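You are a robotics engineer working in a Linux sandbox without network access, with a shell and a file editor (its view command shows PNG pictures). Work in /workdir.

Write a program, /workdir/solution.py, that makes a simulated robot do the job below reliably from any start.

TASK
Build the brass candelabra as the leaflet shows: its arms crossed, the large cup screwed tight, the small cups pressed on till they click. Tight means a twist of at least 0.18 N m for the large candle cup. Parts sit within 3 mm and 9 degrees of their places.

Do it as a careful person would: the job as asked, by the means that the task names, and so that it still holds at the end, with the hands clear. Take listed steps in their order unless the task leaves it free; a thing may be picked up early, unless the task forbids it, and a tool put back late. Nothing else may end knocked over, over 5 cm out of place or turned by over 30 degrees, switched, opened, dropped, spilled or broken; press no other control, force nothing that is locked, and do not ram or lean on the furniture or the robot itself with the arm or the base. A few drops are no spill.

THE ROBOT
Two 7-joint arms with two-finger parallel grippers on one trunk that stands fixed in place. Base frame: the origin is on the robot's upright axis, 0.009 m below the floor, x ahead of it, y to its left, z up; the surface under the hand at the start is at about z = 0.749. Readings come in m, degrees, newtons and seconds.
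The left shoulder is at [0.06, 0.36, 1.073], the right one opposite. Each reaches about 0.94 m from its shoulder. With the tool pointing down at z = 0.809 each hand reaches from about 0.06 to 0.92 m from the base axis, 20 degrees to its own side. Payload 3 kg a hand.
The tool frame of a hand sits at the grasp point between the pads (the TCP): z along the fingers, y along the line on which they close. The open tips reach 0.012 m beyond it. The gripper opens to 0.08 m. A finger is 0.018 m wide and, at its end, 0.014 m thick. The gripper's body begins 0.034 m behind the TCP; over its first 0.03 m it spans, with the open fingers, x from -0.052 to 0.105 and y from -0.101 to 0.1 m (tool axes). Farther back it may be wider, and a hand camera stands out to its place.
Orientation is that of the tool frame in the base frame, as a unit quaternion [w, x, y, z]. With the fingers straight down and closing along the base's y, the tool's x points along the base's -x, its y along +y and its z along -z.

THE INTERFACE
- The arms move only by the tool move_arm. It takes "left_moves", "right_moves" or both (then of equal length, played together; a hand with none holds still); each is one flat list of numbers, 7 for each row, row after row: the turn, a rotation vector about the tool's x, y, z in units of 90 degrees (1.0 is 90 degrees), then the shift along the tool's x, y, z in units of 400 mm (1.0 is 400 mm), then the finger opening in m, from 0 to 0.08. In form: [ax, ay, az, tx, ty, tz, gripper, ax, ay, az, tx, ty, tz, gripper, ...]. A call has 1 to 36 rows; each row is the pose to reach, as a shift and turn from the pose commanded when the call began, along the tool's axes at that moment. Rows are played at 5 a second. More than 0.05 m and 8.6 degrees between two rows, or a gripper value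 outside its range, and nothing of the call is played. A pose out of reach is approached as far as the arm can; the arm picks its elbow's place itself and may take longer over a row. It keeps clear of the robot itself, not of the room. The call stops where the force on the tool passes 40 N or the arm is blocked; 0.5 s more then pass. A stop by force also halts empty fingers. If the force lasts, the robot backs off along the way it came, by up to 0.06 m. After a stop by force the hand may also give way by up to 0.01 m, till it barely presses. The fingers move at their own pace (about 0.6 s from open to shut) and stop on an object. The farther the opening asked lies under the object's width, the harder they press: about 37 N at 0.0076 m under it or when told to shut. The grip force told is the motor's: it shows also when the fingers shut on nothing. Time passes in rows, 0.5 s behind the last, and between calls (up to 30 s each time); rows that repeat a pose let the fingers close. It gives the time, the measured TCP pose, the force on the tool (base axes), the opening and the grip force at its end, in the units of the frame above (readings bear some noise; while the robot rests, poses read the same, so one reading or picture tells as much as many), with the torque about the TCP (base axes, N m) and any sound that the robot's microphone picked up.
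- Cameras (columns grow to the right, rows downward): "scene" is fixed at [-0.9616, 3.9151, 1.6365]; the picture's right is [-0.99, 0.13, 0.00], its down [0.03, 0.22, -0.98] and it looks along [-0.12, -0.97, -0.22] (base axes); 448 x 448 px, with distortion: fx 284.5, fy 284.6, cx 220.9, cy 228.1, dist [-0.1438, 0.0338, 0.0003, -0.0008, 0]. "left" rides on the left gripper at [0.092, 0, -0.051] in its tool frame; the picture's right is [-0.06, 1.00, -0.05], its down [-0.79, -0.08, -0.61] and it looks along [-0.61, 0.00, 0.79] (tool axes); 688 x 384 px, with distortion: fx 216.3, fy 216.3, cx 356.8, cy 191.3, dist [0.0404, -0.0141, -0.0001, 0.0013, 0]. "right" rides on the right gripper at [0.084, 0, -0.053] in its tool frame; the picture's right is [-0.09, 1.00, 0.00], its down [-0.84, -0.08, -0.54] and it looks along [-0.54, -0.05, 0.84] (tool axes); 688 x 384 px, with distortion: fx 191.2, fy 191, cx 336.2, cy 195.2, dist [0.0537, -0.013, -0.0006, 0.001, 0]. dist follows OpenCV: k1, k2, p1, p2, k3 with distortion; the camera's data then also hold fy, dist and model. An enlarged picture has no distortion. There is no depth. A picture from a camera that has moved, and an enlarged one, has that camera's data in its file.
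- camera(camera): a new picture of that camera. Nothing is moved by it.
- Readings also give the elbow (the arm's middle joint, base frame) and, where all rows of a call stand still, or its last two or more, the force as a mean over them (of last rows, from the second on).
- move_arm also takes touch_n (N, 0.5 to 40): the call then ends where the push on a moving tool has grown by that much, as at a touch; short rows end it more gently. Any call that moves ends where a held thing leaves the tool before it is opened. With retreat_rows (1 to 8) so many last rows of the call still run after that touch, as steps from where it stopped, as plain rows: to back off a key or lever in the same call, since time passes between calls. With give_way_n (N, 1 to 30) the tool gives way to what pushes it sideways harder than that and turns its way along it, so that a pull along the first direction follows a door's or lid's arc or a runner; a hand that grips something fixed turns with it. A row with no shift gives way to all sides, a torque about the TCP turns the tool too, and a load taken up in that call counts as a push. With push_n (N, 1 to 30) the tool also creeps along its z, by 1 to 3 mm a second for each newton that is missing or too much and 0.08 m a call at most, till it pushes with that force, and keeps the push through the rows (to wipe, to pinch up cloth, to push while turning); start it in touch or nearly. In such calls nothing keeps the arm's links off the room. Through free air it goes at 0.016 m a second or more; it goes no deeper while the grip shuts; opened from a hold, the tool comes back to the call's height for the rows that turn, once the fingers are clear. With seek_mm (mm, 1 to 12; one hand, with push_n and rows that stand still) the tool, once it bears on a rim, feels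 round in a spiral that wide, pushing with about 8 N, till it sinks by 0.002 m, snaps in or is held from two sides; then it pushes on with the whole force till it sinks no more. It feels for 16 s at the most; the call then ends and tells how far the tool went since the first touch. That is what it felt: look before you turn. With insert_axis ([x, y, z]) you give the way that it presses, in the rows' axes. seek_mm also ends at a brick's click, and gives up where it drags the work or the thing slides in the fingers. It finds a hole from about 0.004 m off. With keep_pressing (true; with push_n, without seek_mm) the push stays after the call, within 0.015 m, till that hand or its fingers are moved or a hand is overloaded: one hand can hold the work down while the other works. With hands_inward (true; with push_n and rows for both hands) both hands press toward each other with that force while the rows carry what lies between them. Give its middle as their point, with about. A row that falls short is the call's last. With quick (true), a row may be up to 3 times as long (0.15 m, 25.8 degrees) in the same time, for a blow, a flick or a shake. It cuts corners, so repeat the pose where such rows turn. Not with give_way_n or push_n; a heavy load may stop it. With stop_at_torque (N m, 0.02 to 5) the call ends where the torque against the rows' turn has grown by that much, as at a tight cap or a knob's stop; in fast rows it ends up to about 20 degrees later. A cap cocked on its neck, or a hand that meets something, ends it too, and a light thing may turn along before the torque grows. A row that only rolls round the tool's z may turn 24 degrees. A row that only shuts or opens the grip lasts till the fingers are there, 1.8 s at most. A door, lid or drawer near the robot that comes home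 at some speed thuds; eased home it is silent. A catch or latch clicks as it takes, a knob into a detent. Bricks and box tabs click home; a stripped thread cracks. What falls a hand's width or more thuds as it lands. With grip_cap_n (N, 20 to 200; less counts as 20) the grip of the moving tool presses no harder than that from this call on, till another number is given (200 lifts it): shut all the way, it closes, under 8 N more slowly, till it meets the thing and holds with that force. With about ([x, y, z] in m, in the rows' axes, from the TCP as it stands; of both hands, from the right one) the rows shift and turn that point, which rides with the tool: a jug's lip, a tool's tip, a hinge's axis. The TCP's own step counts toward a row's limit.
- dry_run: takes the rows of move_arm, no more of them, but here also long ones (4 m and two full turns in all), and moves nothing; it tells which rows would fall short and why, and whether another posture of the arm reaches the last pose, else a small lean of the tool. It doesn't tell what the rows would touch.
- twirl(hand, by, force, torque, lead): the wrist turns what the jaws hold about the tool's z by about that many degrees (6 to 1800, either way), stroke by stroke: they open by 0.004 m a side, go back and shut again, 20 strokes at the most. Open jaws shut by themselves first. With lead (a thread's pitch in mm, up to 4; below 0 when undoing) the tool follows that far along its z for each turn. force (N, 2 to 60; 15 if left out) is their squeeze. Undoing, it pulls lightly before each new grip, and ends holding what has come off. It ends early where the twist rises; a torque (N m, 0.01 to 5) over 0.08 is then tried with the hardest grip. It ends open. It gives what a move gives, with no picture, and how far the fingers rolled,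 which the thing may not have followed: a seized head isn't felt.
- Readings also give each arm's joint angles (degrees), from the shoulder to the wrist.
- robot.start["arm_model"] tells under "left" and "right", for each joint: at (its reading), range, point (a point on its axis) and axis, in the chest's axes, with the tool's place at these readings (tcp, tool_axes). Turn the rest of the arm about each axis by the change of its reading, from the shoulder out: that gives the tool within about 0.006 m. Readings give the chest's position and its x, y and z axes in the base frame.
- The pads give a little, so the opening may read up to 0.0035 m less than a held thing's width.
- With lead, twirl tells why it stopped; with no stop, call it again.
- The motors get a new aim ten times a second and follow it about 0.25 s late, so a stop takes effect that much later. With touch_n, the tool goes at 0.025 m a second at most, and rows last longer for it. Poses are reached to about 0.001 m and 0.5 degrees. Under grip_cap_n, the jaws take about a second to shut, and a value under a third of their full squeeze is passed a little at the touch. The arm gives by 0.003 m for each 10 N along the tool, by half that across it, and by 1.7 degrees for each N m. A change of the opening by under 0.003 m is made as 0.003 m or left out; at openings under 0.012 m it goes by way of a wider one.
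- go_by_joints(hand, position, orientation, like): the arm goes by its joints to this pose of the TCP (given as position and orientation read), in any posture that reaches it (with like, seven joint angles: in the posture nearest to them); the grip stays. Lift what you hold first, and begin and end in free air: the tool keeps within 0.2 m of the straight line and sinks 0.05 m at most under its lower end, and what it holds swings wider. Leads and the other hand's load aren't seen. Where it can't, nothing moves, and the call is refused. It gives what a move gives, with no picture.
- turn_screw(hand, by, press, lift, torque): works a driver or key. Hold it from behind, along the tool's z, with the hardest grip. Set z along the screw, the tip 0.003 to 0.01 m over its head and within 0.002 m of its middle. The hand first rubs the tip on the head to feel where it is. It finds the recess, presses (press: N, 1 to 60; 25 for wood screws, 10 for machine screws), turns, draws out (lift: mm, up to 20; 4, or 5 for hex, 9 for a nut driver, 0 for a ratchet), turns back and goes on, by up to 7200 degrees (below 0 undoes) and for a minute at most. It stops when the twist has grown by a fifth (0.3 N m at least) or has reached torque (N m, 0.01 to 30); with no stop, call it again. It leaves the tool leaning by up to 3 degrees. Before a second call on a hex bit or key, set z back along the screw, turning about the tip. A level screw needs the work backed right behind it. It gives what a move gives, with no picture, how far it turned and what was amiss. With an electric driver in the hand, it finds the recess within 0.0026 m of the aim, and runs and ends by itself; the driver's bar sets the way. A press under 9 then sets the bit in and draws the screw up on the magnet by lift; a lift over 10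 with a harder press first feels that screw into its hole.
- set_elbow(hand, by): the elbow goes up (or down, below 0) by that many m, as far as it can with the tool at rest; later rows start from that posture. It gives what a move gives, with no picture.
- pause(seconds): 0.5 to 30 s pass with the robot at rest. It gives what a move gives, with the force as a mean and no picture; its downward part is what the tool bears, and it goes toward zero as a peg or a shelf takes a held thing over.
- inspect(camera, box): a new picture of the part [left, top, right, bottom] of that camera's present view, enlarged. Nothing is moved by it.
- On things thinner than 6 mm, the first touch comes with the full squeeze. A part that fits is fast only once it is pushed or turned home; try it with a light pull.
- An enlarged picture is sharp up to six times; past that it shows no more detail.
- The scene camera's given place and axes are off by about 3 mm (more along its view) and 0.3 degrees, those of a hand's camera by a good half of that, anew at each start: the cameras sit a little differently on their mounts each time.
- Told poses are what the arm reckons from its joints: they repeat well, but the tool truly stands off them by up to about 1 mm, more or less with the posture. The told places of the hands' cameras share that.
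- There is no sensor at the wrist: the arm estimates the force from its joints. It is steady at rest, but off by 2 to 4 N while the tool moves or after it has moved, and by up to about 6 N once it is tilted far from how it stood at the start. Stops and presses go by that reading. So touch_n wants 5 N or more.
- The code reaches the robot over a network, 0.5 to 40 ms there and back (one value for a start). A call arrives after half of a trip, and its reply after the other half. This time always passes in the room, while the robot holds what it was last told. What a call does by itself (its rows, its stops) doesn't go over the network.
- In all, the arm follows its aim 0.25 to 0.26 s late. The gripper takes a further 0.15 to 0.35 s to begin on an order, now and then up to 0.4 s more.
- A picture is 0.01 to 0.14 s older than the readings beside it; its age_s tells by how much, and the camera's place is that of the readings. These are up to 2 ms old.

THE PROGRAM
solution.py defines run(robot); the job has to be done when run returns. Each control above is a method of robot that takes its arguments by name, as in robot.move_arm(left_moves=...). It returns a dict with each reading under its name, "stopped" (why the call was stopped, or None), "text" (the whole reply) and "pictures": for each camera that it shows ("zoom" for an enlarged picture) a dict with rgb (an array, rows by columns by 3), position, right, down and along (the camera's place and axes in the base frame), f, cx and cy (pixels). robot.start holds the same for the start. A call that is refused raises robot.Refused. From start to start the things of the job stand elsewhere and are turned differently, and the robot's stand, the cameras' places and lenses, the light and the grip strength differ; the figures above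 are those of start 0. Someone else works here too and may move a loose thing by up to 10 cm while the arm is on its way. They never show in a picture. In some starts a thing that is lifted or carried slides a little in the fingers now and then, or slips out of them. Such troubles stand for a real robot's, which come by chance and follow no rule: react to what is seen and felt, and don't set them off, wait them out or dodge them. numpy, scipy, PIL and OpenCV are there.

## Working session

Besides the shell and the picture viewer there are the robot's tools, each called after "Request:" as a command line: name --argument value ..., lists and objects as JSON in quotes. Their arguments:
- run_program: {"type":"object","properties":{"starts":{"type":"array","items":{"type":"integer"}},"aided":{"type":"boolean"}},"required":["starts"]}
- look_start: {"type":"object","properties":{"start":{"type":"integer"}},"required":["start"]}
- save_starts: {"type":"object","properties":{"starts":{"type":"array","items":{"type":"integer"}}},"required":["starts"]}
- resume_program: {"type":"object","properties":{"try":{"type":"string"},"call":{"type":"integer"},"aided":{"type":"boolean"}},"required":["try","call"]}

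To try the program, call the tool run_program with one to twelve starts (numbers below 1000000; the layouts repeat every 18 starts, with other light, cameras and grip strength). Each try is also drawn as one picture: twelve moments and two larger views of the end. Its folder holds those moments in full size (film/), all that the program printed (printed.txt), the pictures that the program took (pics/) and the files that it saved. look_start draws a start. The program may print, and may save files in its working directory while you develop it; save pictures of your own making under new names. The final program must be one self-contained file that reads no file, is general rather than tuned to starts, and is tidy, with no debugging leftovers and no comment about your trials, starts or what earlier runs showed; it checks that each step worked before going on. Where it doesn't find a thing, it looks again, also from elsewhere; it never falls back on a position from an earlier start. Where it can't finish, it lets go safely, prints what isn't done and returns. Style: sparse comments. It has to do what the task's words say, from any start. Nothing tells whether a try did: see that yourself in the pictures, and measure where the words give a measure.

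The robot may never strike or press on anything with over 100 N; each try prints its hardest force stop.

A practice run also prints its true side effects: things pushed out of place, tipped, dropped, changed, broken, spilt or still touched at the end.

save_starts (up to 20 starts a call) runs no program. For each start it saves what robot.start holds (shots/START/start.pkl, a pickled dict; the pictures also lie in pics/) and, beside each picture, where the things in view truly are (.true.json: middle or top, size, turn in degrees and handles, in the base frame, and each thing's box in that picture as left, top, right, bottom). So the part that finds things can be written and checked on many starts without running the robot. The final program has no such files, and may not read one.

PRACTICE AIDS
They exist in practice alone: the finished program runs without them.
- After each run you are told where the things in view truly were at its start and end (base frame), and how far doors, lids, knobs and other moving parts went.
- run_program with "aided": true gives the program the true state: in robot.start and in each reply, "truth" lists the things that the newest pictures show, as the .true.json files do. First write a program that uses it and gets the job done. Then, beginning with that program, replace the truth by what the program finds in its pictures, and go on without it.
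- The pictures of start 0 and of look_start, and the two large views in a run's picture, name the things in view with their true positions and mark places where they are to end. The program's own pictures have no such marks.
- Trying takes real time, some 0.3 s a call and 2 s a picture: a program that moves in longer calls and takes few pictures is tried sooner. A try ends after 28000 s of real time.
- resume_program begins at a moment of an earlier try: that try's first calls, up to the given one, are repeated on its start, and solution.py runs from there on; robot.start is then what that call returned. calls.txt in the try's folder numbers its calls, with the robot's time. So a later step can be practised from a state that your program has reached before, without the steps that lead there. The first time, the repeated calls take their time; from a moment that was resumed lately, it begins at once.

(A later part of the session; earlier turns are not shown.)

```bash
cd /workdir && cat src/g_work.py
```

```text
# ---------------------------------------------------------------- handling parts

# Sideways offsets (m) at which a hole is tried; the error is largest along the camera's view.
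TRIALS = 0.0007 * np.array(sorted(itertools.product(range(-4, 5), range(-2, 3), [0]),
                                  key=lambda offset: np.hypot(offset[0], 1.7 * offset[1]))[:25])
# Twists in N m. The wrist's readings are rough, so they have to pass TIGHT clearly and more than once.
SNUG, TIGHT, PITCH = 0.15, 0.26, 1.25


def study_load(hand):
    """Measures how the load sits in the fingers."""
    tool, load, best = (hand.p, hand.R), hand.load, None
    shot = hand.zoom(load.carried(*tool).world(load.shape.hull[np.abs(load.shape.hull[:, 0]) < 60]), 0.01)
    for pivot, slide in itertools.product((0, 12, -12, 25, -25), (0, 0.006, 0.012)):
        guess = load.moved(-slide * UP @ tool[1], (0, pivot, 0), pivot=PAD * UP).carried(*tool)
        found = locate([shot], guess, (2, 0.7, 2), (1, 4, load.shape in ARMS), 5, tool[0], tool[1])
        best = found if best is None or found.score > best.score + 0.03 else best
        if best.score > 0.58:
            break
    new = best.seen_from(*tool)  #D
    dbg('   load', (new.centre - load.centre) * 1e3, turn_vector(new.R @ load.R.T), best.score, slide, pivot)  #D
    if best.score > 0.35:
        hand.load = best.seen_from(*tool)


def lower(hand, heights, touch=6):
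    """Takes the hand straight down through these heights (m, the first is its own), till it touches something."""
    for first in range(1, len(heights), 36):
        drops = np.outer(heights[first:first + 36] - heights[first - 1], UP)
        if hand.play(np.c_[np.zeros_like(drops), drops @ hand.R / 0.4], touch_n=touch)["stopped"]:
            return


def thread_on(hand, seat):
    """Lowers the load over its rod or peg, feeling round where it catches."""
    load, top, scale, keyed = hand.load, post_under(seat)[1], seat.scale, seat.shape in ARMS
    held = load.carried(hand.p, hand.R)
    if held.tilt > 14:
        raise Trouble(f"the {seat.shape.name} has turned in the fingers")
    spin = keyed * wrap(heading(seat.R[:, 0]) - heading(held.R[:, 0]), 180)
    R = turn_z(spin) @ turn(np.degrees(np.cross(held.R[:, 2], UP))) @ hand.R
    if seat.shape in (LARGE, SMALL):
        goal, enough, catches = top - 9, top - 4, [top, top - 9]
    else:
        goal = max(release_height(seat, load), 1)
        catches = [top, top - TIP + SHOULDER, 0]
        enough = max(goal + 2.5, catches[1] - 7)
    across, start = np.array([np.cross(R[:, 1], UP), R[:, 1], UP]), top + 3
    for count, offset in enumerate(TRIALS @ across):
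        frame = turn_z(keyed * (0, 2.5, -2.5)[count % 3]) @ R
        base, heights = seat.p + offset - frame @ load.p, [start]
        hand.settle(base + start * scale * UP, frame)
        while heights[-1] > goal:
            careful = any(-3 < heights[-1] - catch < 6 for catch in catches)
            heights.append(max(goal, heights[-1] - (1.5 if careful else 5)))
        lower(hand, scale * np.array(heights), 9)
        height = (hand.p - base)[2] / scale
        dbg('   thread', count, 'height', height, 'top', top, 'goal', goal, (hand.p - base)[:2] * 1e3, hand.reading("contact_force"))  #D
        if height < enough:
            return
        start = min(top, height) + 3
        hand.move(hand.p + (start - height) * scale * UP)
    hand.move(hand.p + (top + 20 - start) * scale * UP, step=0.005)
    raise Trouble(f"the {seat.shape.name} does not go on")


def press_home(hand):
    """Presses a small cup down, harder and harder, till it clicks."""
    down = unit(-UP @ hand.R * [0.5, 0.5, 1]).tolist()
    for force in (14, 19, 23, 27, 30, 30):
        if not hand.link.clicked:
            hand.play(np.zeros((5, 6)), push_n=force, insert_axis=down)
            dbg('   press', force, hand.p, hand.reading("contact_force"))  #D


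def twist_home(hand, R):
    """Turns the large cup bit by bit till it is tight, bearing down so that the foot stays put."""
    hand.move(hand.p, turn_z(45) @ R)
    hand.set_grip(0)
    lower(hand, np.linspace(0, -0.004, 9), 7)
    twists = []
    for _ in range(12):
        hand.play([(0, 0, angle / 90, 0, 0, 0) for angle in (0, 4, 8)], push_n=10)
        twists.append(hand.reading("wrist_torque")[2])
        dbg('  twist', hand.reading("wrist_torque")[2], hand.p, hand.reading("gripper_force"))  #D
        if np.clip(np.subtract(twists, TIGHT), 0, 0.6 * TIGHT).sum() > TIGHT:
            print(f"The large cup is tight, at a twist of about {np.mean(sorted(twists)[-2:]):.2f} N m.")
            return
    raise Upset("the large cup did not come tight")


def screw_tight(hand, seat, R):
    """Screws the large cup, which stands on its thread, down on the pan and tight."""
    shot = hand.zoom(seat.world(LARGE.hull), 0.012)
    found = best_fit(locate([shot], seat.moved(rise * UP), (1, 1, 2), (2, 2, 0), 5) for rise in (0, 0.005))
    dbg('cup', (found.p - seat.p) * 1e3, found.tilt, found.score)  #D
    if found.score < GOOD_FIT:
        raise Upset("the large cup is not where it was")
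    hand.reach_in(found.on_axis(32), R, 0.05)
    hand.settle(found.on_axis(32), R)
    for _ in range(8):
        reply = hand.act("twirl", hand=hand.name, by=900, torque=SNUG, lead=PITCH)
        dbg('twirl', (hand.p - seat.on_axis(32)) * 1e3, reply["fingers rolled"], reply["stopped"])  #D
        if reply["stopped"] and (hand.p - seat.on_axis(32))[2] < 0.0035:
            twist_home(hand, R)
            return
        if reply["fingers rolled"] < 20:
            hand.act("twirl", hand=hand.name, by=-180, force=60, lead=-PITCH)
            hand.set_grip(0.045)
        hand.move(hand.p, R)
    raise Upset("the large cup does not screw down")


# ---------------------------------------------------------------- building

PATIENCE = 14


class Builder:
    def __init__(self, robot):
        self.link, self.bench = Link(robot), Bench()
        self.hands = [Hand(name, self.link) for name in HANDS]
        self.planner = Planner(self.bench, self.hands)
        self.scout = Scout(self.bench, self.hands, self.planner)
        self.travel, self.seats = self.scout.travel, []
        self.foot_known, self.clearings_left, self.fast = False, 0, True
        self.missed, self.dragged = [], []

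    def missing(self):
        return [*STACK, *[SMALL] * 4][len(self.bench.fitted):]

    def pick(self, grasp):
        bench, hand, shape = self.bench, grasp.hand, grasp.part.shape
        dbg('pick', shape.name, hand.name, grasp.part.centre, round(grasp.part.tilt), 'yaw', grasp.yaw, 'tilt', grasp.tilt)  #D
        self.missed.append(grasp.part)
        hand.set_grip(grasp.opening)
        self.travel(hand, *grasp.pose(HOVER))
        self.scout.look(hand)
        held = grasp.load.world(shape.skin)
        near = min(0.02 - held[np.abs(held[:, 0]) < 0.02, 2].min(), 0.05)
        for back, reach in ((near, 9), (0.0, 4)):
            if grasp.part not in bench.loose:
                raise Trouble(f"the {shape.name} is no longer where it was")
            bench.loose.remove(grasp.part)
            shot = hand.zoom(grasp.part.world(shape.hull), 0.001 * reach + 0.003)
            old = grasp.part  #D
            grasp.part = best_fit(locate_loose([shot], grasp.part, share * reach, 1.2) for share in (0.5, 1))
            dbg('   fit', (grasp.part.p - old.p) * 1e3, grasp.part.score, (grasp.part.lowest - bench.z) * 1e3)  #D
            if grasp.part.score < GOOD_FIT:
                raise Trouble(f"the {shape.name} is not as it seemed")
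            bench.loose.append(grasp.part)
            hand.reach_in(*grasp.pose(back), HOVER - back)
        hand.set_grip(0)
        bench.loose.remove(grasp.part)
        dbg('   grip', hand.opening, grasp.width, (hand.p - grasp.pose()[0]) * 1e3)  #D
        if not -0.008 < hand.opening - grasp.width < 0.003:
            hand.set_grip(grasp.opening)
            raise Trouble(f"the fingers missed the {shape.name}")
        load, self.missed = grasp.part.seen_from(hand.p, hand.R), []
        hand.load, hand.way_out = load.moved((0, -load.world(grasp.point)[1], 0)), 0.0
        hand.move(hand.p + LIFT * UP, step=0.008)

    def set_down(self, hand, spots):
        """Sets the load on the best of the spots, upright if it can."""
        bench, shape = self.bench, hand.load.shape
        for _ in range(3):
            option = self.planner.best_setting(hand, hand.load, spots, self.planner.obstacles(hand))
            p, R = chosen(option, f"set the {shape.name} down")
            if norm(p + 0.04 * UP - hand.p) < 0.015 and np.trace(R.T @ hand.R) > 2.99:
                break
            self.travel(hand, p + 0.04 * UP, R)
            study_load(hand)
        rest = bench.z - hand.load.carried(np.zeros(3), R).lowest
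        floor = max(rest - 0.003, bench.z + lowest_tcp(round(np.degrees(np.arcsin(R[2, 0])))) - 0.001)
        lower(hand, np.r_[np.linspace(hand.p[2], floor + 0.008, 9), floor + np.linspace(0.007, 0, 8)])
        dbg('   set', round(np.degrees(np.arcsin(R[2, 0]))), (hand.p[2] - rest) * 1e3, hand.load.carried(hand.p, hand.R).tilt, hand.reading("contact_force"))  #D
        body = hand.load.carried(hand.p, hand.R)
        tilt = rest_tilt(body)
        yaw = heading(body.R[:, 2]) + 90 if tilt else heading(body.R[:, 0])
        bench.loose.append(bench.resting(shape, body.centre if tilt else body.p, yaw, tilt))
        if tilt:
            self.planner.poor_spots.append(body.centre)
        hand.let_go()

    def move_foot(self, lane):
        """Carries the foot, with what is on it, out of the lane."""
        bench = self.bench
        hand, R, spot = chosen(self.planner.foot_move(lane), "move the foot")
        (hold, width), shift, rise = bench.handle(), spot - bench.foot.p, self.planner.rise_to(spot)
        dbg('MOVE FOOT', hand.name, spot, rise)  #D
        hand.set_grip(width + 0.02)
        self.travel(hand, hold + 0.05 * UP, R)
        self.foot_known = False
        hand.reach_in(hold, R, 0.05)
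        hand.set_grip(0)
        for p in (hold + rise * UP, hold + rise * UP + shift):
            if hand.opening < 0.003 or hand.move(p, step=0.01)["stopped"]:
                break
            dbg('   carry', (hand.p - hold) * 1e3, hand.opening, hand.reading("contact_force"))  #D
        if hand.opening > 0.003:
            lower(hand, np.arange(hand.p[2], hold[2] - 0.009, -0.002), 10)
        bench.foot = bench.foot.moved((hand.p - hold) * [1, 1, 0])
        hand.let_go()

    def drag(self, part):
        """Slides the part over the table into the open; tells if there was a way to try that."""
        cost, plan = self.planner.dragging(part)
        if not np.isfinite(cost) or sum(norm(part.centre - spot) < 0.02 for spot in self.dragged) > 1:
            return False
        hand, p, R, shift = plan
        dbg('DRAG', part.shape.name, hand.name, cost, p, shift, round(np.degrees(np.arcsin(R[2, 0]))))  #D
        self.dragged.append(part.centre)
        hand.set_grip(WIDE)
        self.travel(hand, p - HOVER * R[:, 2], R)
        self.bench.loose = [other for other in self.bench.loose if not other.comes_near(p, 0.02)]
        hand.reach_in(p, R, HOVER)
        hand.set_grip(0)
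        hand.move(p + shift, R, 0.005, touch_n=12)
        dbg('   dragged', (hand.p - p) * 1e3, hand.opening)  #D
        hand.withdraw()
        return True

    def shift(self, parts, seat):
        """Moves one of the parts to an open place, upright if it can; or else the thing that is in its way."""
        option = self.planner.indirect(parts, self.planner.takers(seat))
        if not np.isfinite(option[0]):
            if any(map(self.drag, parts)):
                return
            blocker, lane = self.planner.in_the_way(parts[0])
            if blocker not in self.bench.loose:
                self.move_foot(lane)
                return
            option = self.planner.indirect([blocker], self.hands, lane)
        grasp, spots = chosen(option, f"get at the {seat.shape.name}")
        dbg('shift', option[0])  #D
        self.pick(grasp)
        self.set_down(grasp.hand, spots)

    def make_room(self):
        """Moves a part that is hard to get at, or will be once the candelabra has grown; tells if there was one."""
        bench = self.bench
        self.scout.survey(self.missing())
        seats = list(map(bench.on_foot, self.seats))
        for count, seat in enumerate(seats):
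            for part in bench.all_of(seat.shape) if count <= len(STACK) else ():
                later = self.planner.hardship(part, [bench.foot, *seats[:count]])
                if later > 1.5 and not later < self.planner.hardship(part) + 0.5:
                    self.shift([part], seat)
                    return True
        return False

    def sight(self, hand, seat, R):
        """The seat, as the loaded hand sees it from two places close by."""
        (post, _), shots = post_under(seat), []
        places = chosen(self.planner.sightings(hand, post, R), f"see the {post.shape.name} past its load")
        self.travel(hand, places[0], R)
        for p in places:
            hand.settle(p, R, 0.005)
            shots.append(hand.zoom(post.world(post.shape.hull), 0.012))
        study_load(hand)
        shots = [shot.behind(hand.load.carried(*shot.tool)) for shot in shots]
        axis = self.bench.foot.p
        guesses = [post.moved(spin=spin * UP, pivot=axis) for spin in ((0, -6, 6) if seat.shape is SMALL else [0])]
        found = best_fit(locate(shots, guess, (reach / 3, reach / 3, 1), reach=reach)
                         for guess in guesses for reach in (3, 8))
        dbg('   sight', (found.p - post.p) * 1e3, found.score)  #D
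        if found.score < GOOD_FIT or min(norm(found.p - guess.p) for guess in guesses) > 0.008:
            raise Upset(f"the {post.shape.name} is not where it was")
        return seat.moved(found.p - post.p)

    def check_seated(self, hand, seat, within=0.003, sides=(0, 70, -70)):
        """The part as it is seen on its seat, if need be from other sides."""
        for yaw in (None, *sides):
            if yaw is not None:
                self.scout.view(hand, seat.centre, 0.13, heading(seat.p - hand.linkage.shoulder) + yaw, -12)
            shot = hand.zoom(seat.world(seat.shape.hull), 0.008)
            if seat.shape not in (LARGE, SMALL):
                top = STACK[seat.shape] + (HUB if seat.shape in ARMS else seat.shape.height)
                shot = shot.behind(self.bench.foot.with_shape(rod_shape(top)))
            found = locate([shot], seat, (0.6, 0.6, 2.5), (1, 1, 2.5 * (seat.shape in ARMS)), 6)
            dbg('   seen', (found.centre - seat.centre) * 1e3, turn_vector(found.R @ seat.R.T), found.score)  #D
            if found.score > GOOD_FIT and norm(found.centre - seat.centre) < within:
                return found
        raise Trouble(f"the {seat.shape.name} does not sit in its place")

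    def mount(self):
        """One step toward having the next part in its place."""
        bench, place = self.bench, self.seats[len(self.bench.fitted)]
        seat = bench.on_foot(place)
        self.scout.survey(self.missing())
        parts = bench.all_of(seat.shape)
        if not parts:
            raise Trouble(f"no {seat.shape.name} is to be found")
        cost, plan = self.planner.direct(parts, seat)
        dbg('MOUNT', seat.shape.name, cost)  #D
        if not np.isfinite(cost):
            self.shift(parts, seat)
            return
        grasp, R = plan
        self.pick(grasp)
        hand, seat, self.link.clicked = grasp.hand, self.sight(grasp.hand, seat, R), False
        # A part that slips away now may well land in its place.
        with contextlib.suppress(Slip):
            thread_on(hand, seat)
            if seat.shape is SMALL:
                press_home(hand)
            hand.let_go()
        hand.withdraw()
        bench.fitted.append(place)
        try:
            found = self.check_seated(hand, seat.moved(0.004 * UP * (seat.shape is LARGE)), 0.005)
        except Trouble:
            bench.fitted.pop()
            raise
        bench.fitted[-1] = place.moved((found.p - bench.on_foot(place).p) * [1, 1, 0] @ bench.foot.R)
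        self.fast = seat.shape is not LARGE and (seat.shape is not SMALL or self.link.clicked)

    def press_again(self, seat):
        """Takes a new hold of a small cup that has not clicked, and presses it."""
        hand, tilt, R = chosen(cheapest(self.planner.mountings(seat)), "press the small cup")
        grasp = Grasp(hand, seat, heading(R[:, 1]) - 90 - heading(seat.R[:, 0]), tilt)
        hand.set_grip(grasp.opening)
        self.travel(hand, *grasp.pose(0.05))
        grasp.part = seat.moved(self.check_seated(hand, seat, 0.006, sides=()).centre - seat.centre)
        hand.reach_in(*grasp.pose(), 0.05)
        hand.set_grip(0)
        press_home(hand)
        if not self.link.clicked:
            hand.move(hand.p - 0.002 * UP, step=0.0005)
        hand.let_go()
        if not self.link.clicked:
            raise Trouble("a small cup does not click")

    def tighten(self, seat):
        hand, R = chosen(self.planner.turning(seat), "turn the large cup")
        hand.set_grip(0.05)
        self.travel(hand, seat.on_axis(70), R)
        screw_tight(hand, seat, R)
        hand.withdraw()
        self.scout.study_arm(hand)
        self.check_seated(hand, self.bench.built()[-1])

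    def free_hands(self):
        for hand in self.hands:
            hand.withdraw()
            if hand.load is not None:
                part = hand.load.carried(hand.p, hand.R)
                self.set_down(hand, list(self.planner.free_spots(hand, part, [hand])))

    def step(self):
        self.free_hands()
        if not self.foot_known:
            self.scout.get_bearings()
            self.foot_known = True
            if LONG in self.missing():
                self.seats, self.clearings_left = self.planner.seats(), 8
        elif len(self.missed) > 1 and norm(self.missed[-1].centre - self.missed[-2].centre) < 0.02:
            part, self.missed = self.missed[-1], []
            self.drag(part)
        elif self.clearings_left:
            self.clearings_left -= 1
            self.clearings_left *= self.make_room()
        elif not self.fast:
            cup = self.bench.built()[-1]
            (self.tighten if cup.shape is LARGE else self.press_again)(cup)
            self.fast = True
        else:
            self.mount()

    def build(self):
        for hand in self.hands:
            hand.move(np.r_[hand.p[:2], max(hand.p[2], self.bench.z + 0.39)], step=0.04)
            hand.swing(hand.park_joints)
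        steps, reason = collections.Counter(), "it took too many steps"
        while self.missing() or not self.fast:
            stage = len(self.bench.fitted), self.fast, self.clearings_left > 0
            steps[stage] += 1
            if steps[stage] > PATIENCE:
                raise Trouble(reason)
            try:
                self.step()
            except (Trouble, ValueError, IndexError, cv2.error) as trouble:
                reason = str(trouble)
                print(f"Trying again, as {reason}.")
                dbg('TROUBLE CRASH', __import__('traceback').format_exc()) if not isinstance(trouble, Trouble) else 0  #D
                dbg('TROUBLE', reason)  #D
                self.foot_known &= not isinstance(trouble, Upset)
                for hand in self.hands:
                    hand.failures.append(hand.aim)

    def look_over(self):
        """Checks that all of the cups are still in their places."""
        for hand in self.scout.visit(self.bench.foot.on_axis(TIP), 0.13, None, 0):
            for cup in self.bench.built()[len(STACK):]:
                self.check_seated(hand, cup, 0.006)

    def finish(self):
        """Leaves both hands empty and clear of the work."""
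        with contextlib.suppress(Trouble):
            self.free_hands()
        for hand in self.hands:
            with contextlib.suppress(Trouble):
                if hand.load is not None:
                    lower(hand, np.arange(hand.p[2], self.bench.z, -0.003))
                    hand.let_go()
                hand.travel(*hand.park, self.planner.obstacles(hand))


def run(robot):
    builder = Builder(robot)
    try:
        builder.build()
        builder.look_over()
        print("The candelabra is built; all of the small cups have clicked.")
    except Trouble as trouble:
        left = [] if builder.fast else [f"fasten the {builder.bench.fitted[-1].shape.name}"]
        left += [f"fit the {shape.name}" for shape in builder.missing()]
        print(f"Stopped, as {trouble}. Not done: {', '.join(left) or 'put that right'}.")
    finally:
        builder.finish()
```

```bash
cd /workdir && cat src/f_scout.py src/d_bench.py
```

```text
# ---------------------------------------------------------------- looking round

LOOKOUTS = (((0.58, 0.38), (0.58, 0.1)), ((0.45, 0.22), (0.63, 0.25), (0.5, -0.08), (0.6, 0.55)))
# Yaw, tilt and distance of the hand.
FOOT_VIEWS = ((0, 10, 0.24), (0, 30, 0.05), (0, -25, 0.05), (90, 0, 0.1), (-30, 0, 0.04), (-150, 15, 0.05))


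class Scout:
    """Finds the things on the table."""

    def __init__(self, bench, hands, planner):
        self.bench, self.hands, self.planner = bench, hands, planner
        self.mat_tones, self.doubts = {}, collections.deque(maxlen=50)

    def travel(self, hand, p, R):
        for other in self.hands:
            if other is not hand and norm(other.p - other.park[0]) > 0.02:
                other.travel(*other.park, self.planner.obstacles(other))
        hand.travel(p, R, self.planner.obstacles(hand))

    def view(self, hand, point, distance, yaw, tilt):
        self.travel(hand, *chosen(self.planner.viewpoint(hand, point, distance, yaw, tilt), "get a close look"))

    def on_mat(self, hand, shot):
        cells = self.bench.cells()[::2, ::2].reshape(-1, 3)
        tone = shot.tell_from_mat(cells[self.bench.inset(cells) > 0], self.mat_tones.get(hand))
        self.mat_tones.setdefault(hand, tone)
        return shot

    def lookouts(self, places, hands):
        for hand, (x, y) in itertools.product(hands, places):
            with contextlib.suppress(NoWay):
                self.travel(hand, np.array([x, hand.side * y, self.bench.z + 0.455]), attitude(0, 25))
                if hand.grip < WIDE:
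                    hand.set_grip(WIDE)
                yield hand

    def find_foot(self):
        """The foot's disc, roughly, and the pictures that were taken of the table."""
        bench, shots = self.bench, []
        for places in LOOKOUTS:
            shots += [self.on_mat(hand, hand.photo()) for hand in self.lookouts(places, self.hands)]
            disc = fit_size(shots, Body(DISC, bench.find_disc(shots), np.eye(3), bench.scale), 20)
            dbg('disc', disc.p, disc.scale, disc.score)  #D
            if disc.score > GOOD_FIT:
                return disc, shots
        raise Trouble("the foot is not to be seen")

    def study_foot(self, hand):
        """Measures the foot from all sides, and with it how the hand's camera sits."""
        bench, foot, views = self.bench, self.bench.foot, []
        outward, hand.eye_error = heading(foot.p - hand.linkage.shoulder), np.zeros(6)
        for yaw, tilt, distance in FOOT_VIEWS:
            self.view(hand, foot.on_axis(TIP), distance, outward + hand.side * yaw, tilt)
            views.append((hand.zoom(foot.world(DISC.hull), 0.012), hand.zoom(foot.world(rod_shape(165).hull), 0.014)))
        bench.foot, hand.eye_error = calibrate(foot, *zip(*views))
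        dbg('foot', hand.name, bench.foot.p, heading(bench.foot.R[:, 0]), bench.foot.scale * 1e3, hand.eye_error * [1e3, 1e3, 1e3, 1, 1, 1])  #D
        return bench.foot

    def study_arm(self, hand):
        """Measures where the candelabra stands by its long arm."""
        arm, shots = next(body for body in self.bench.built() if body.shape is LONG), []
        for yaw in (-40, 40):
            self.view(hand, self.bench.foot.on_axis(TIP), 0.08, heading(arm.p - hand.linkage.shoulder) + yaw, 15)
            shots.append(hand.zoom(arm.world(ring(arm.shape.radius, HUB, 12)), 0.01))
        found = best_fit(locate(shots, arm.moved(spin=yaw * UP), (2, 2, 0), (0, 0, 3), 8) for yaw in range(-90, 90, 5))
        dbg('arm', found.p, found.score, heading(found.R[:, 0]))  #D
        if found.score < GOOD_FIT:
            raise Trouble("the candelabra is not to be made out")
        self.bench.foot = self.bench.foot.seen_from(arm.p, arm.R).carried(found.p, found.R)

    def get_bearings(self):
        bench = self.bench
        disc, shots = self.find_foot()
        if bench.foot is None:
            bench.foot, bench.z = disc.with_shape(FOOT), disc.p[2]
            bench.map_out(shots)
        bench.foot = bench.foot.moved((disc.p - bench.foot.p) * [1, 1, 0])
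        if any(body.shape is LONG for body in bench.fitted):
            self.study_arm(min(self.hands, key=lambda hand: norm(hand.linkage.shoulder - disc.p)))
            return
        first, second = map(self.study_foot, self.hands[::-1])
        if norm((first.p - second.p)[:2]) > 0.005:
            raise Trouble("the hands see the foot in different places")
        spin = wrap(heading(first.R[:, 0]) - heading(second.R[:, 0]), 90) / 2
        bench.foot = second.moved((first.p - second.p) / 2, spin * UP, (first.scale / second.scale - 1) / 2)
        bench.z, bench.scale = bench.foot.p[2], bench.foot.scale

    def look(self, hand):
        """Brings the list of loose parts up to date with what the hand sees from where it is."""
        bench, shot = self.bench, self.on_mat(hand, hand.photo())
        unhidden = shot.behind(*bench.built())
        dbg('  gone', [p.shape.name for p in bench.loose if bench.is_gone(unhidden, p)]) if any(bench.is_gone(unhidden, p) for p in bench.loose) else 0  #D
        bench.loose = [part for part in bench.loose if not bench.is_gone(unhidden, part)]
        for outline in bench.strangers(shot, bench.built() + bench.loose)[:14]:
            close = self.on_mat(hand, hand.zoom(outline, 0.02))
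            found = bench.recognise(close, outline, bench.built() + bench.loose)
            dbg('  see', outline.mean(0), [(f.shape.name, round(f.tilt), round(f.score, 2)) for f in found[:2]])  #D
            if found and found[0].score > max([GOOD_FIT] + [other.score + 0.06 for other in found[1:]]):
                bench.loose.append(found[0])
            else:
                self.doubts.append((thickest(outline), close))

    def puzzles(self):
        """The spots and the pictures of things that could not be made out, the most often seen first."""
        known = self.bench.obstacles(self.bench.loose, self.hands)
        spots = np.reshape([spot for spot, _ in self.doubts], (-1, 3))
        near = np.linalg.norm(spots[:, None] - spots, axis=-1) < 0.025
        left = known.distance(spots) > 0.012
        while left.any():
            group = np.flatnonzero(near[((near & left).sum(1) * left).argmax()] & left)
            left[group] = False
            yield np.median(spots[group], 0), [self.doubts[i][1] for i in group]

    def ponder(self, wanted):
        """Tries if the things that could not be made out are wanted parts that lean on something."""
        bench = self.bench
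        for spot, shots in self.puzzles():
            if len(shots) > 2 and bench.lacks(wanted):
                found = best_fit(bench.make_out(shape, spot, shots[-5:]) for shape in bench.lacks(wanted))
                dbg('  PONDER', spot, len(shots), found.shape.name, found.centre, round(found.tilt), found.score)  #D
                if found.score > GOOD_FIT:
                    bench.loose.append(found)

    def visit(self, spot, distance, yaw, tilt):
        """Gives the hand that best gets this view of the spot, if there is one, once it is there."""
        views = {hand: self.planner.viewpoint(hand, spot, distance, yaw, tilt) for hand in self.hands}
        hand = min(views, key=lambda hand: views[hand][0])
        with contextlib.suppress(NoWay):
            self.travel(hand, *chosen(views[hand], "get a close look"))
            yield hand

    def look_closer(self, visited):
        for spot, _ in list(self.puzzles())[:5]:
            if all(norm(spot - place) > 0.03 for place in visited):
                visited.append(spot)
                yield from self.visit(spot, 0.2, heading(self.bench.foot.p - spot), 15)

    def round_the_foot(self):
        for yaw in range(0, 360, 60):
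            yield from self.visit(self.bench.foot.p - 0.1 * turn_z(yaw)[:, 0], 0.17, yaw, -12)

    def survey(self, wanted):
        """Looks round, from more and more places, till all of the wanted shapes are found."""
        bench, visited = self.bench, []
        self.doubts.clear()
        hands = sorted(self.hands, key=lambda hand: -norm(hand.p - hand.park[0]))
        for tour in (*(self.lookouts(places[::-1], hands) for places in LOOKOUTS), self.round_the_foot()):
            bench.loose = [part for part in bench.loose if len(bench.all_of(part.shape)) <= wanted.count(part.shape)]
            stations = itertools.chain(tour, self.look_closer(visited))
            while bench.lacks(wanted) and (hand := next(stations, None)):
                self.look(hand)
            self.ponder(wanted)


# ---------------------------------------------------------------- the table and what is on it

CELL = 0.005
PLAN = np.stack(np.meshgrid(np.arange(0.1, 1.35, CELL), np.arange(-0.95, 0.95, CELL), indexing="ij"), -1)
RESTS = {TALL: (0, 98, 180), BALL: (0, 90), SPOOL: (0, 90), PAN: (0, 180), LARGE: (0, 80, 89, 180),
         SMALL: (0, 75, 89, 180), LONG: (0, 76, 158), SHORT: (0, 76, 158)}
LEAFLET_HEIGHT, LEAFLET_SLOPE = 0.3, 1.5


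def largest_patch(mask):
    count, labels, stats, _ = cv2.connectedComponentsWithStats(mask.astype(np.uint8))
    return labels == 1 + stats[1:, cv2.CC_STAT_AREA].argmax() if count > 1 else mask > 0


def thickest(points):
    points = points[::1 + len(points) // 300]
    return points[cKDTree(points).query_ball_point(points, 0.016, return_length=True).argmax()]


class Bench:
    def __init__(self):
        self.z, self.scale = 0.745, 0.001
        self.foot, self.loose, self.fitted = None, [], []
        self.leaflet = np.zeros((0, 3))
        # Till the table is mapped, it is taken to fill the hands' reach.
        self.borders = np.array([[1, 0, 0, 0.95], [0, 1, 0, 0.3], [-1, 0, 0, -0.35], [0, -1, 0, 0.3]])

    def cells(self, height=0.0):
        return np.dstack([PLAN, np.full(PLAN.shape[:2], self.z + height)])

    def on_foot(self, body):
        return body.carried(self.foot.p, self.foot.R)

    def built(self):
        return [self.foot, *map(self.on_foot, self.fitted)] if self.foot else []

    def handle(self):
        """Where the candelabra can be carried, by its rod or its large cup, and its width there."""
        free = [height for shape, height in STACK.items() if all(part.shape is not shape for part in self.fitted)]
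        height, width = (max(192, free[0] + 14.5), 8) if free else (STACK[LARGE] + 29, 30)
        return self.foot.on_axis(height), width * self.scale

    def all_of(self, shape):
        return [part for part in self.loose if part.shape is shape]

    def lacks(self, shapes):
        return [shape for shape in dict.fromkeys(shapes) if len(self.all_of(shape)) < shapes.count(shape)]

    def inset(self, points):
        """How far the points lie inside the table's edges."""
        return (self.borders[:, 3] - points @ self.borders[:, :3].T).min(-1)

    def grounded(self, shape, spot, R):
        body = Body(shape, np.zeros(3), R, self.scale)
        return body.moved(np.r_[spot[:2] - body.centre[:2], self.z - body.lowest])

    def resting(self, shape, spot, yaw=0.0, tilt=0.0):
        return self.grounded(shape, spot, turn_z(yaw) @ turn_x(tilt))

    def bare_mat(self, shot):
        pixels = shot.camera.project(self.cells())
        return largest_patch(grow(grow(shot.open_at(pixels) & (sample(shot.unlike, pixels) < 0.6), -1), 1))

    def find_disc(self, shots):
        """Where the shots best show a disc of the foot's size with mat around it."""
        total, count = np.zeros((2, *PLAN.shape[:2]), np.float32)
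        for shot in shots:
            pixels = shot.camera.project(self.cells(0.006))
            total += shot.open_at(pixels) * (sample(shot.unlike, pixels) > 1)
            count += shot.open_at(pixels)
        radius = CELL * np.hypot(*np.mgrid[-17:18, -17:18])
        inner, outer = radius < 0.052, (radius > 0.068) & (radius < 0.085)
        match = cv2.filter2D((total + 0.01) / (count + 0.01), -1, inner / inner.sum() - outer / outer.sum())
        match = cv2.GaussianBlur(match, (0, 0), 1.0)
        return self.cells().reshape(-1, 3)[match.argmax()]

    def map_out(self, shots):
        """Finds the table's edges, and the leaflet as the one large patch on it that never shows the mat."""
        mat = np.any([self.bare_mat(shot) for shot in shots], 0)
        self.mat = mat  #D
        patch = PLAN[largest_patch(grow(mat, -4))].astype(np.float32)
        yaw = wrap(cv2.minAreaRect(patch * 1000)[2], 90)
        normals = np.array([turn_z(yaw + 90 * k)[:, 0] for k in range(4)])
        self.borders = np.c_[normals, np.percentile(patch @ normals[:, :2].T, 99.7, axis=0) + 4 * CELL]
        cells = self.cells()
        covered = ~mat & (self.inset(cells) > 0) & (np.linalg.norm(cells - self.foot.p, axis=-1) > 0.07)
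        core = largest_patch(grow(covered, -8))
        if not core.any():
            return
        ground = cells[covered & (grow(core, 12) > 0)]
        centre = cells[core]
        facing = max((turn_z(angle)[:, 0] for angle in range(-40, 41)),
                     key=lambda way: (centre @ way < (centre @ way).min() + 0.012).sum())
        heights = np.minimum(LEAFLET_SLOPE * (ground @ facing - (centre @ facing).min() + 9.5 * CELL), LEAFLET_HEIGHT)
        solid = np.concatenate([ground[heights >= h] + h * UP for h in np.arange(0, LEAFLET_HEIGHT, 0.012)])
        solid = np.unique(np.round(solid / 0.012), axis=0) * 0.012
        self.leaflet = solid[cKDTree(solid).query_ball_point(solid, 0.013, return_length=True) < 7]

    def obstacles(self, bodies, hands):
        points = [body.world(body.shape.skin) for body in bodies] + [hand.skin for hand in hands]
        return Obstacles(np.concatenate(points + [self.leaflet]), self.z, self.borders[0])

    def screen(self, camera, bodies, leaflet=True):
        """The pixels that these bodies or the leaflet cover."""
        mask = camera.draw([camera.project(self.leaflet)] if leaflet and len(self.leaflet) else [])
        for body in bodies:
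            camera.outline(body, mask)
        return mask

    def is_gone(self, shot, body):
        pixels = shot.camera.project(body.world(0.7 * body.shape.skin + 0.15 * body.shape.height * UP)
                                     if body.shape not in ARMS else body.world(body.shape.skin))
        seen = shot.open_at(pixels)
        return seen.mean() > 0.5 and (sample(shot.unlike, pixels[seen]) > 0.7).mean() < 0.5

    def strangers(self, shot, known):
        """The outlines, on the table, of things in the picture that are none of the known ones."""
        camera = shot.camera
        places = camera.on_level(camera.grid(), self.z + 0.015)
        pixel = (places - camera.p) @ camera.R[:, 2] / camera.focus[0]
        steep = np.linalg.norm(places - camera.p, axis=-1) < 1.8 * (camera.p[2] - self.z)
        usable = steep & (shot.hidden == 0) & camera.shows(camera.grid())
        per_mm = 0.001 / np.median(pixel[usable]) if usable.any() else 1
        odd = (shot.unlike > 1) & usable & (self.inset(places) > 0.018)
        odd &= grow(self.screen(camera, known), 4 * per_mm) == 0
        count, labels = cv2.connectedComponents(grow(odd, 4 * per_mm))
        found = []
        for label in range(1, count):
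            blob = odd & (labels == label)
            if (pixel[blob & shot.brassy] ** 2).sum() > 1.5e-4 and usable[labels == label].all():
                found.append(places[blob])
        return sorted(found, key=len, reverse=True)

    def guesses(self, outline):
        spot = outline.mean(0)
        way = np.linalg.svd(outline - spot, full_matrices=False)[2][0]
        length = np.ptp(outline @ way)
        for shape, tilt in ((shape, tilt) for shape in RESTS for tilt in RESTS[shape]):
            if shape not in ARMS:
                yaws = range(0, 360, 15) if 0 < tilt < 180 else [0]
            else:
                yaws = heading(way) + np.arange(0, 360 if tilt else 180, 3) if length > 0.12 else []
                yaws = [yaw for yaw in yaws if abs(wrap(yaw - heading(way), 180)) < 20]
            yield from (self.resting(shape, spot, yaw, tilt) for yaw in yaws)

    def recognise(self, shot, outline, known):
        """The parts that the thing with this outline may be, the likeliest first."""
        spot, pixel, band = outline.mean(0), 0.001, 3
        view = shot.camera.facing(spot, np.linalg.norm(outline - spot, axis=1).max() + 0.03, pixel)
        source = shot.camera.project(view.p + view.rays(view.grid()))
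        clear = shot.open_at(source) & (self.screen(view, known) == 0)
        filled = np.where(clear, np.clip(2 * sample(shot.unlike, source) - 1.3, 0, 1), 0.25).astype(np.float32)
        ranked = []
        for body in self.guesses(outline):
            mask = view.outline(body)
            rim = grow(mask, band) - mask
            left, top, width, height = cv2.boundingRect(rim)
            inner = mask - 0.7 * grow(mask, -band)
            template = (inner / inner.sum() - rim / rim.sum())[top:top + height, left:left + width]
            _, match, _, at = cv2.minMaxLoc(cv2.matchTemplate(filled, template.astype(np.float32), cv2.TM_CCORR))
            centre = view.on_level(view.project(body.centre) + at - (left, top), body.centre[2])
            if np.linalg.norm(outline[:, :2] - centre[:2], axis=1).min() < 0.02:
                ranked.append((match + 0.2 * (body.shape in ARMS), body.moved(centre - body.centre)))
        found = []
        for match, body in sorted(ranked, key=lambda entry: -entry[0]):
            if match > 0.5 and len(found) < 8 and not any(body.resembles(other) for other in found):
                found.append(locate_loose([shot], body, 3))
                found[-1].score += 0.5 * (min(match, 1) - 1)
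        return sorted(found, key=lambda body: -body.score)

    def leaning_guesses(self, shape, spot, shots):
        """Poses of any kind near the spot in which the shape touches the table and shows as brass in all shots."""
        def filling(spots, turns):
            points = skin @ turns.as_matrix().transpose(0, 2, 1)
            points += np.c_[spots, self.z - points[..., 2].min(1)][:, None]
            return np.mean([sample(fill, shot.camera.project(points)) for fill, shot in zip(fills, shots)], (0, 2))

        fills, chance, kept, tried = [], np.random.default_rng(0), 60, 25
        for shot in shots:
            fill = (shot.unlike > 1) * np.where(self.screen(shot.camera, []), shot.brassy, 1.0)
            fill[self.screen(shot.camera, self.built() + self.loose, leaflet=False) > 0] = 0.6
            fill[~shot.open_at(shot.camera.grid(), 8)] = 0.5
            fills.append(cv2.GaussianBlur(fill, (0, 0), 2))
        skin = self.scale * (chance.permutation(shape.skin)[:100] - shape.height / 2 * UP)
        turns, levers = Rotation.from_quat(chance.normal(size=(4000, 4))), np.sqrt(skin.var(0).sum() - skin.var(0))
        spots = (spot - turns.apply(chance.choice(skin, len(turns))))[:, :2]
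        best = np.argsort(-filling(spots, turns))[:kept]
        for step in np.geomspace(0.008, 0.001, 14):
            nudges = step * chance.normal(size=(kept * tried, 5)) * (np.arange(kept * tried) % tried > 0)[:, None]
            spots = spots[best.repeat(tried)] + nudges[:, :2]
            turns = turns[best.repeat(tried)] * Rotation.from_rotvec(nudges[:, 2:] / levers)
            best = filling(spots, turns).reshape(kept, tried).argmax(1) + tried * np.arange(kept)
        best = best[np.argsort(-filling(spots[best], turns[best]))]
        return [self.grounded(shape, spots[i], turns[i].as_matrix()) for i in best]

    def make_out(self, shape, spot, shots):
        """The best fit of a part that leans on something."""
        guesses = []
        for body in self.leaning_guesses(shape, spot, shots):
            if not any(body.resembles(other) and norm(body.p - other.p) < 0.02 for other in guesses):
                guesses.append(body)
        spin = (10, 2, 2) if shape in ARMS else (8, 8, 0)
        found = best_fit(locate(shots, body, (2, 2, 2), spin, 6, axes=body.R) for body in guesses[:8])
        if shape not in ARMS:
            found.R = turn_z(heading(found.R[:, 2]) + 90) @ turn_x(found.tilt)
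        return found
```

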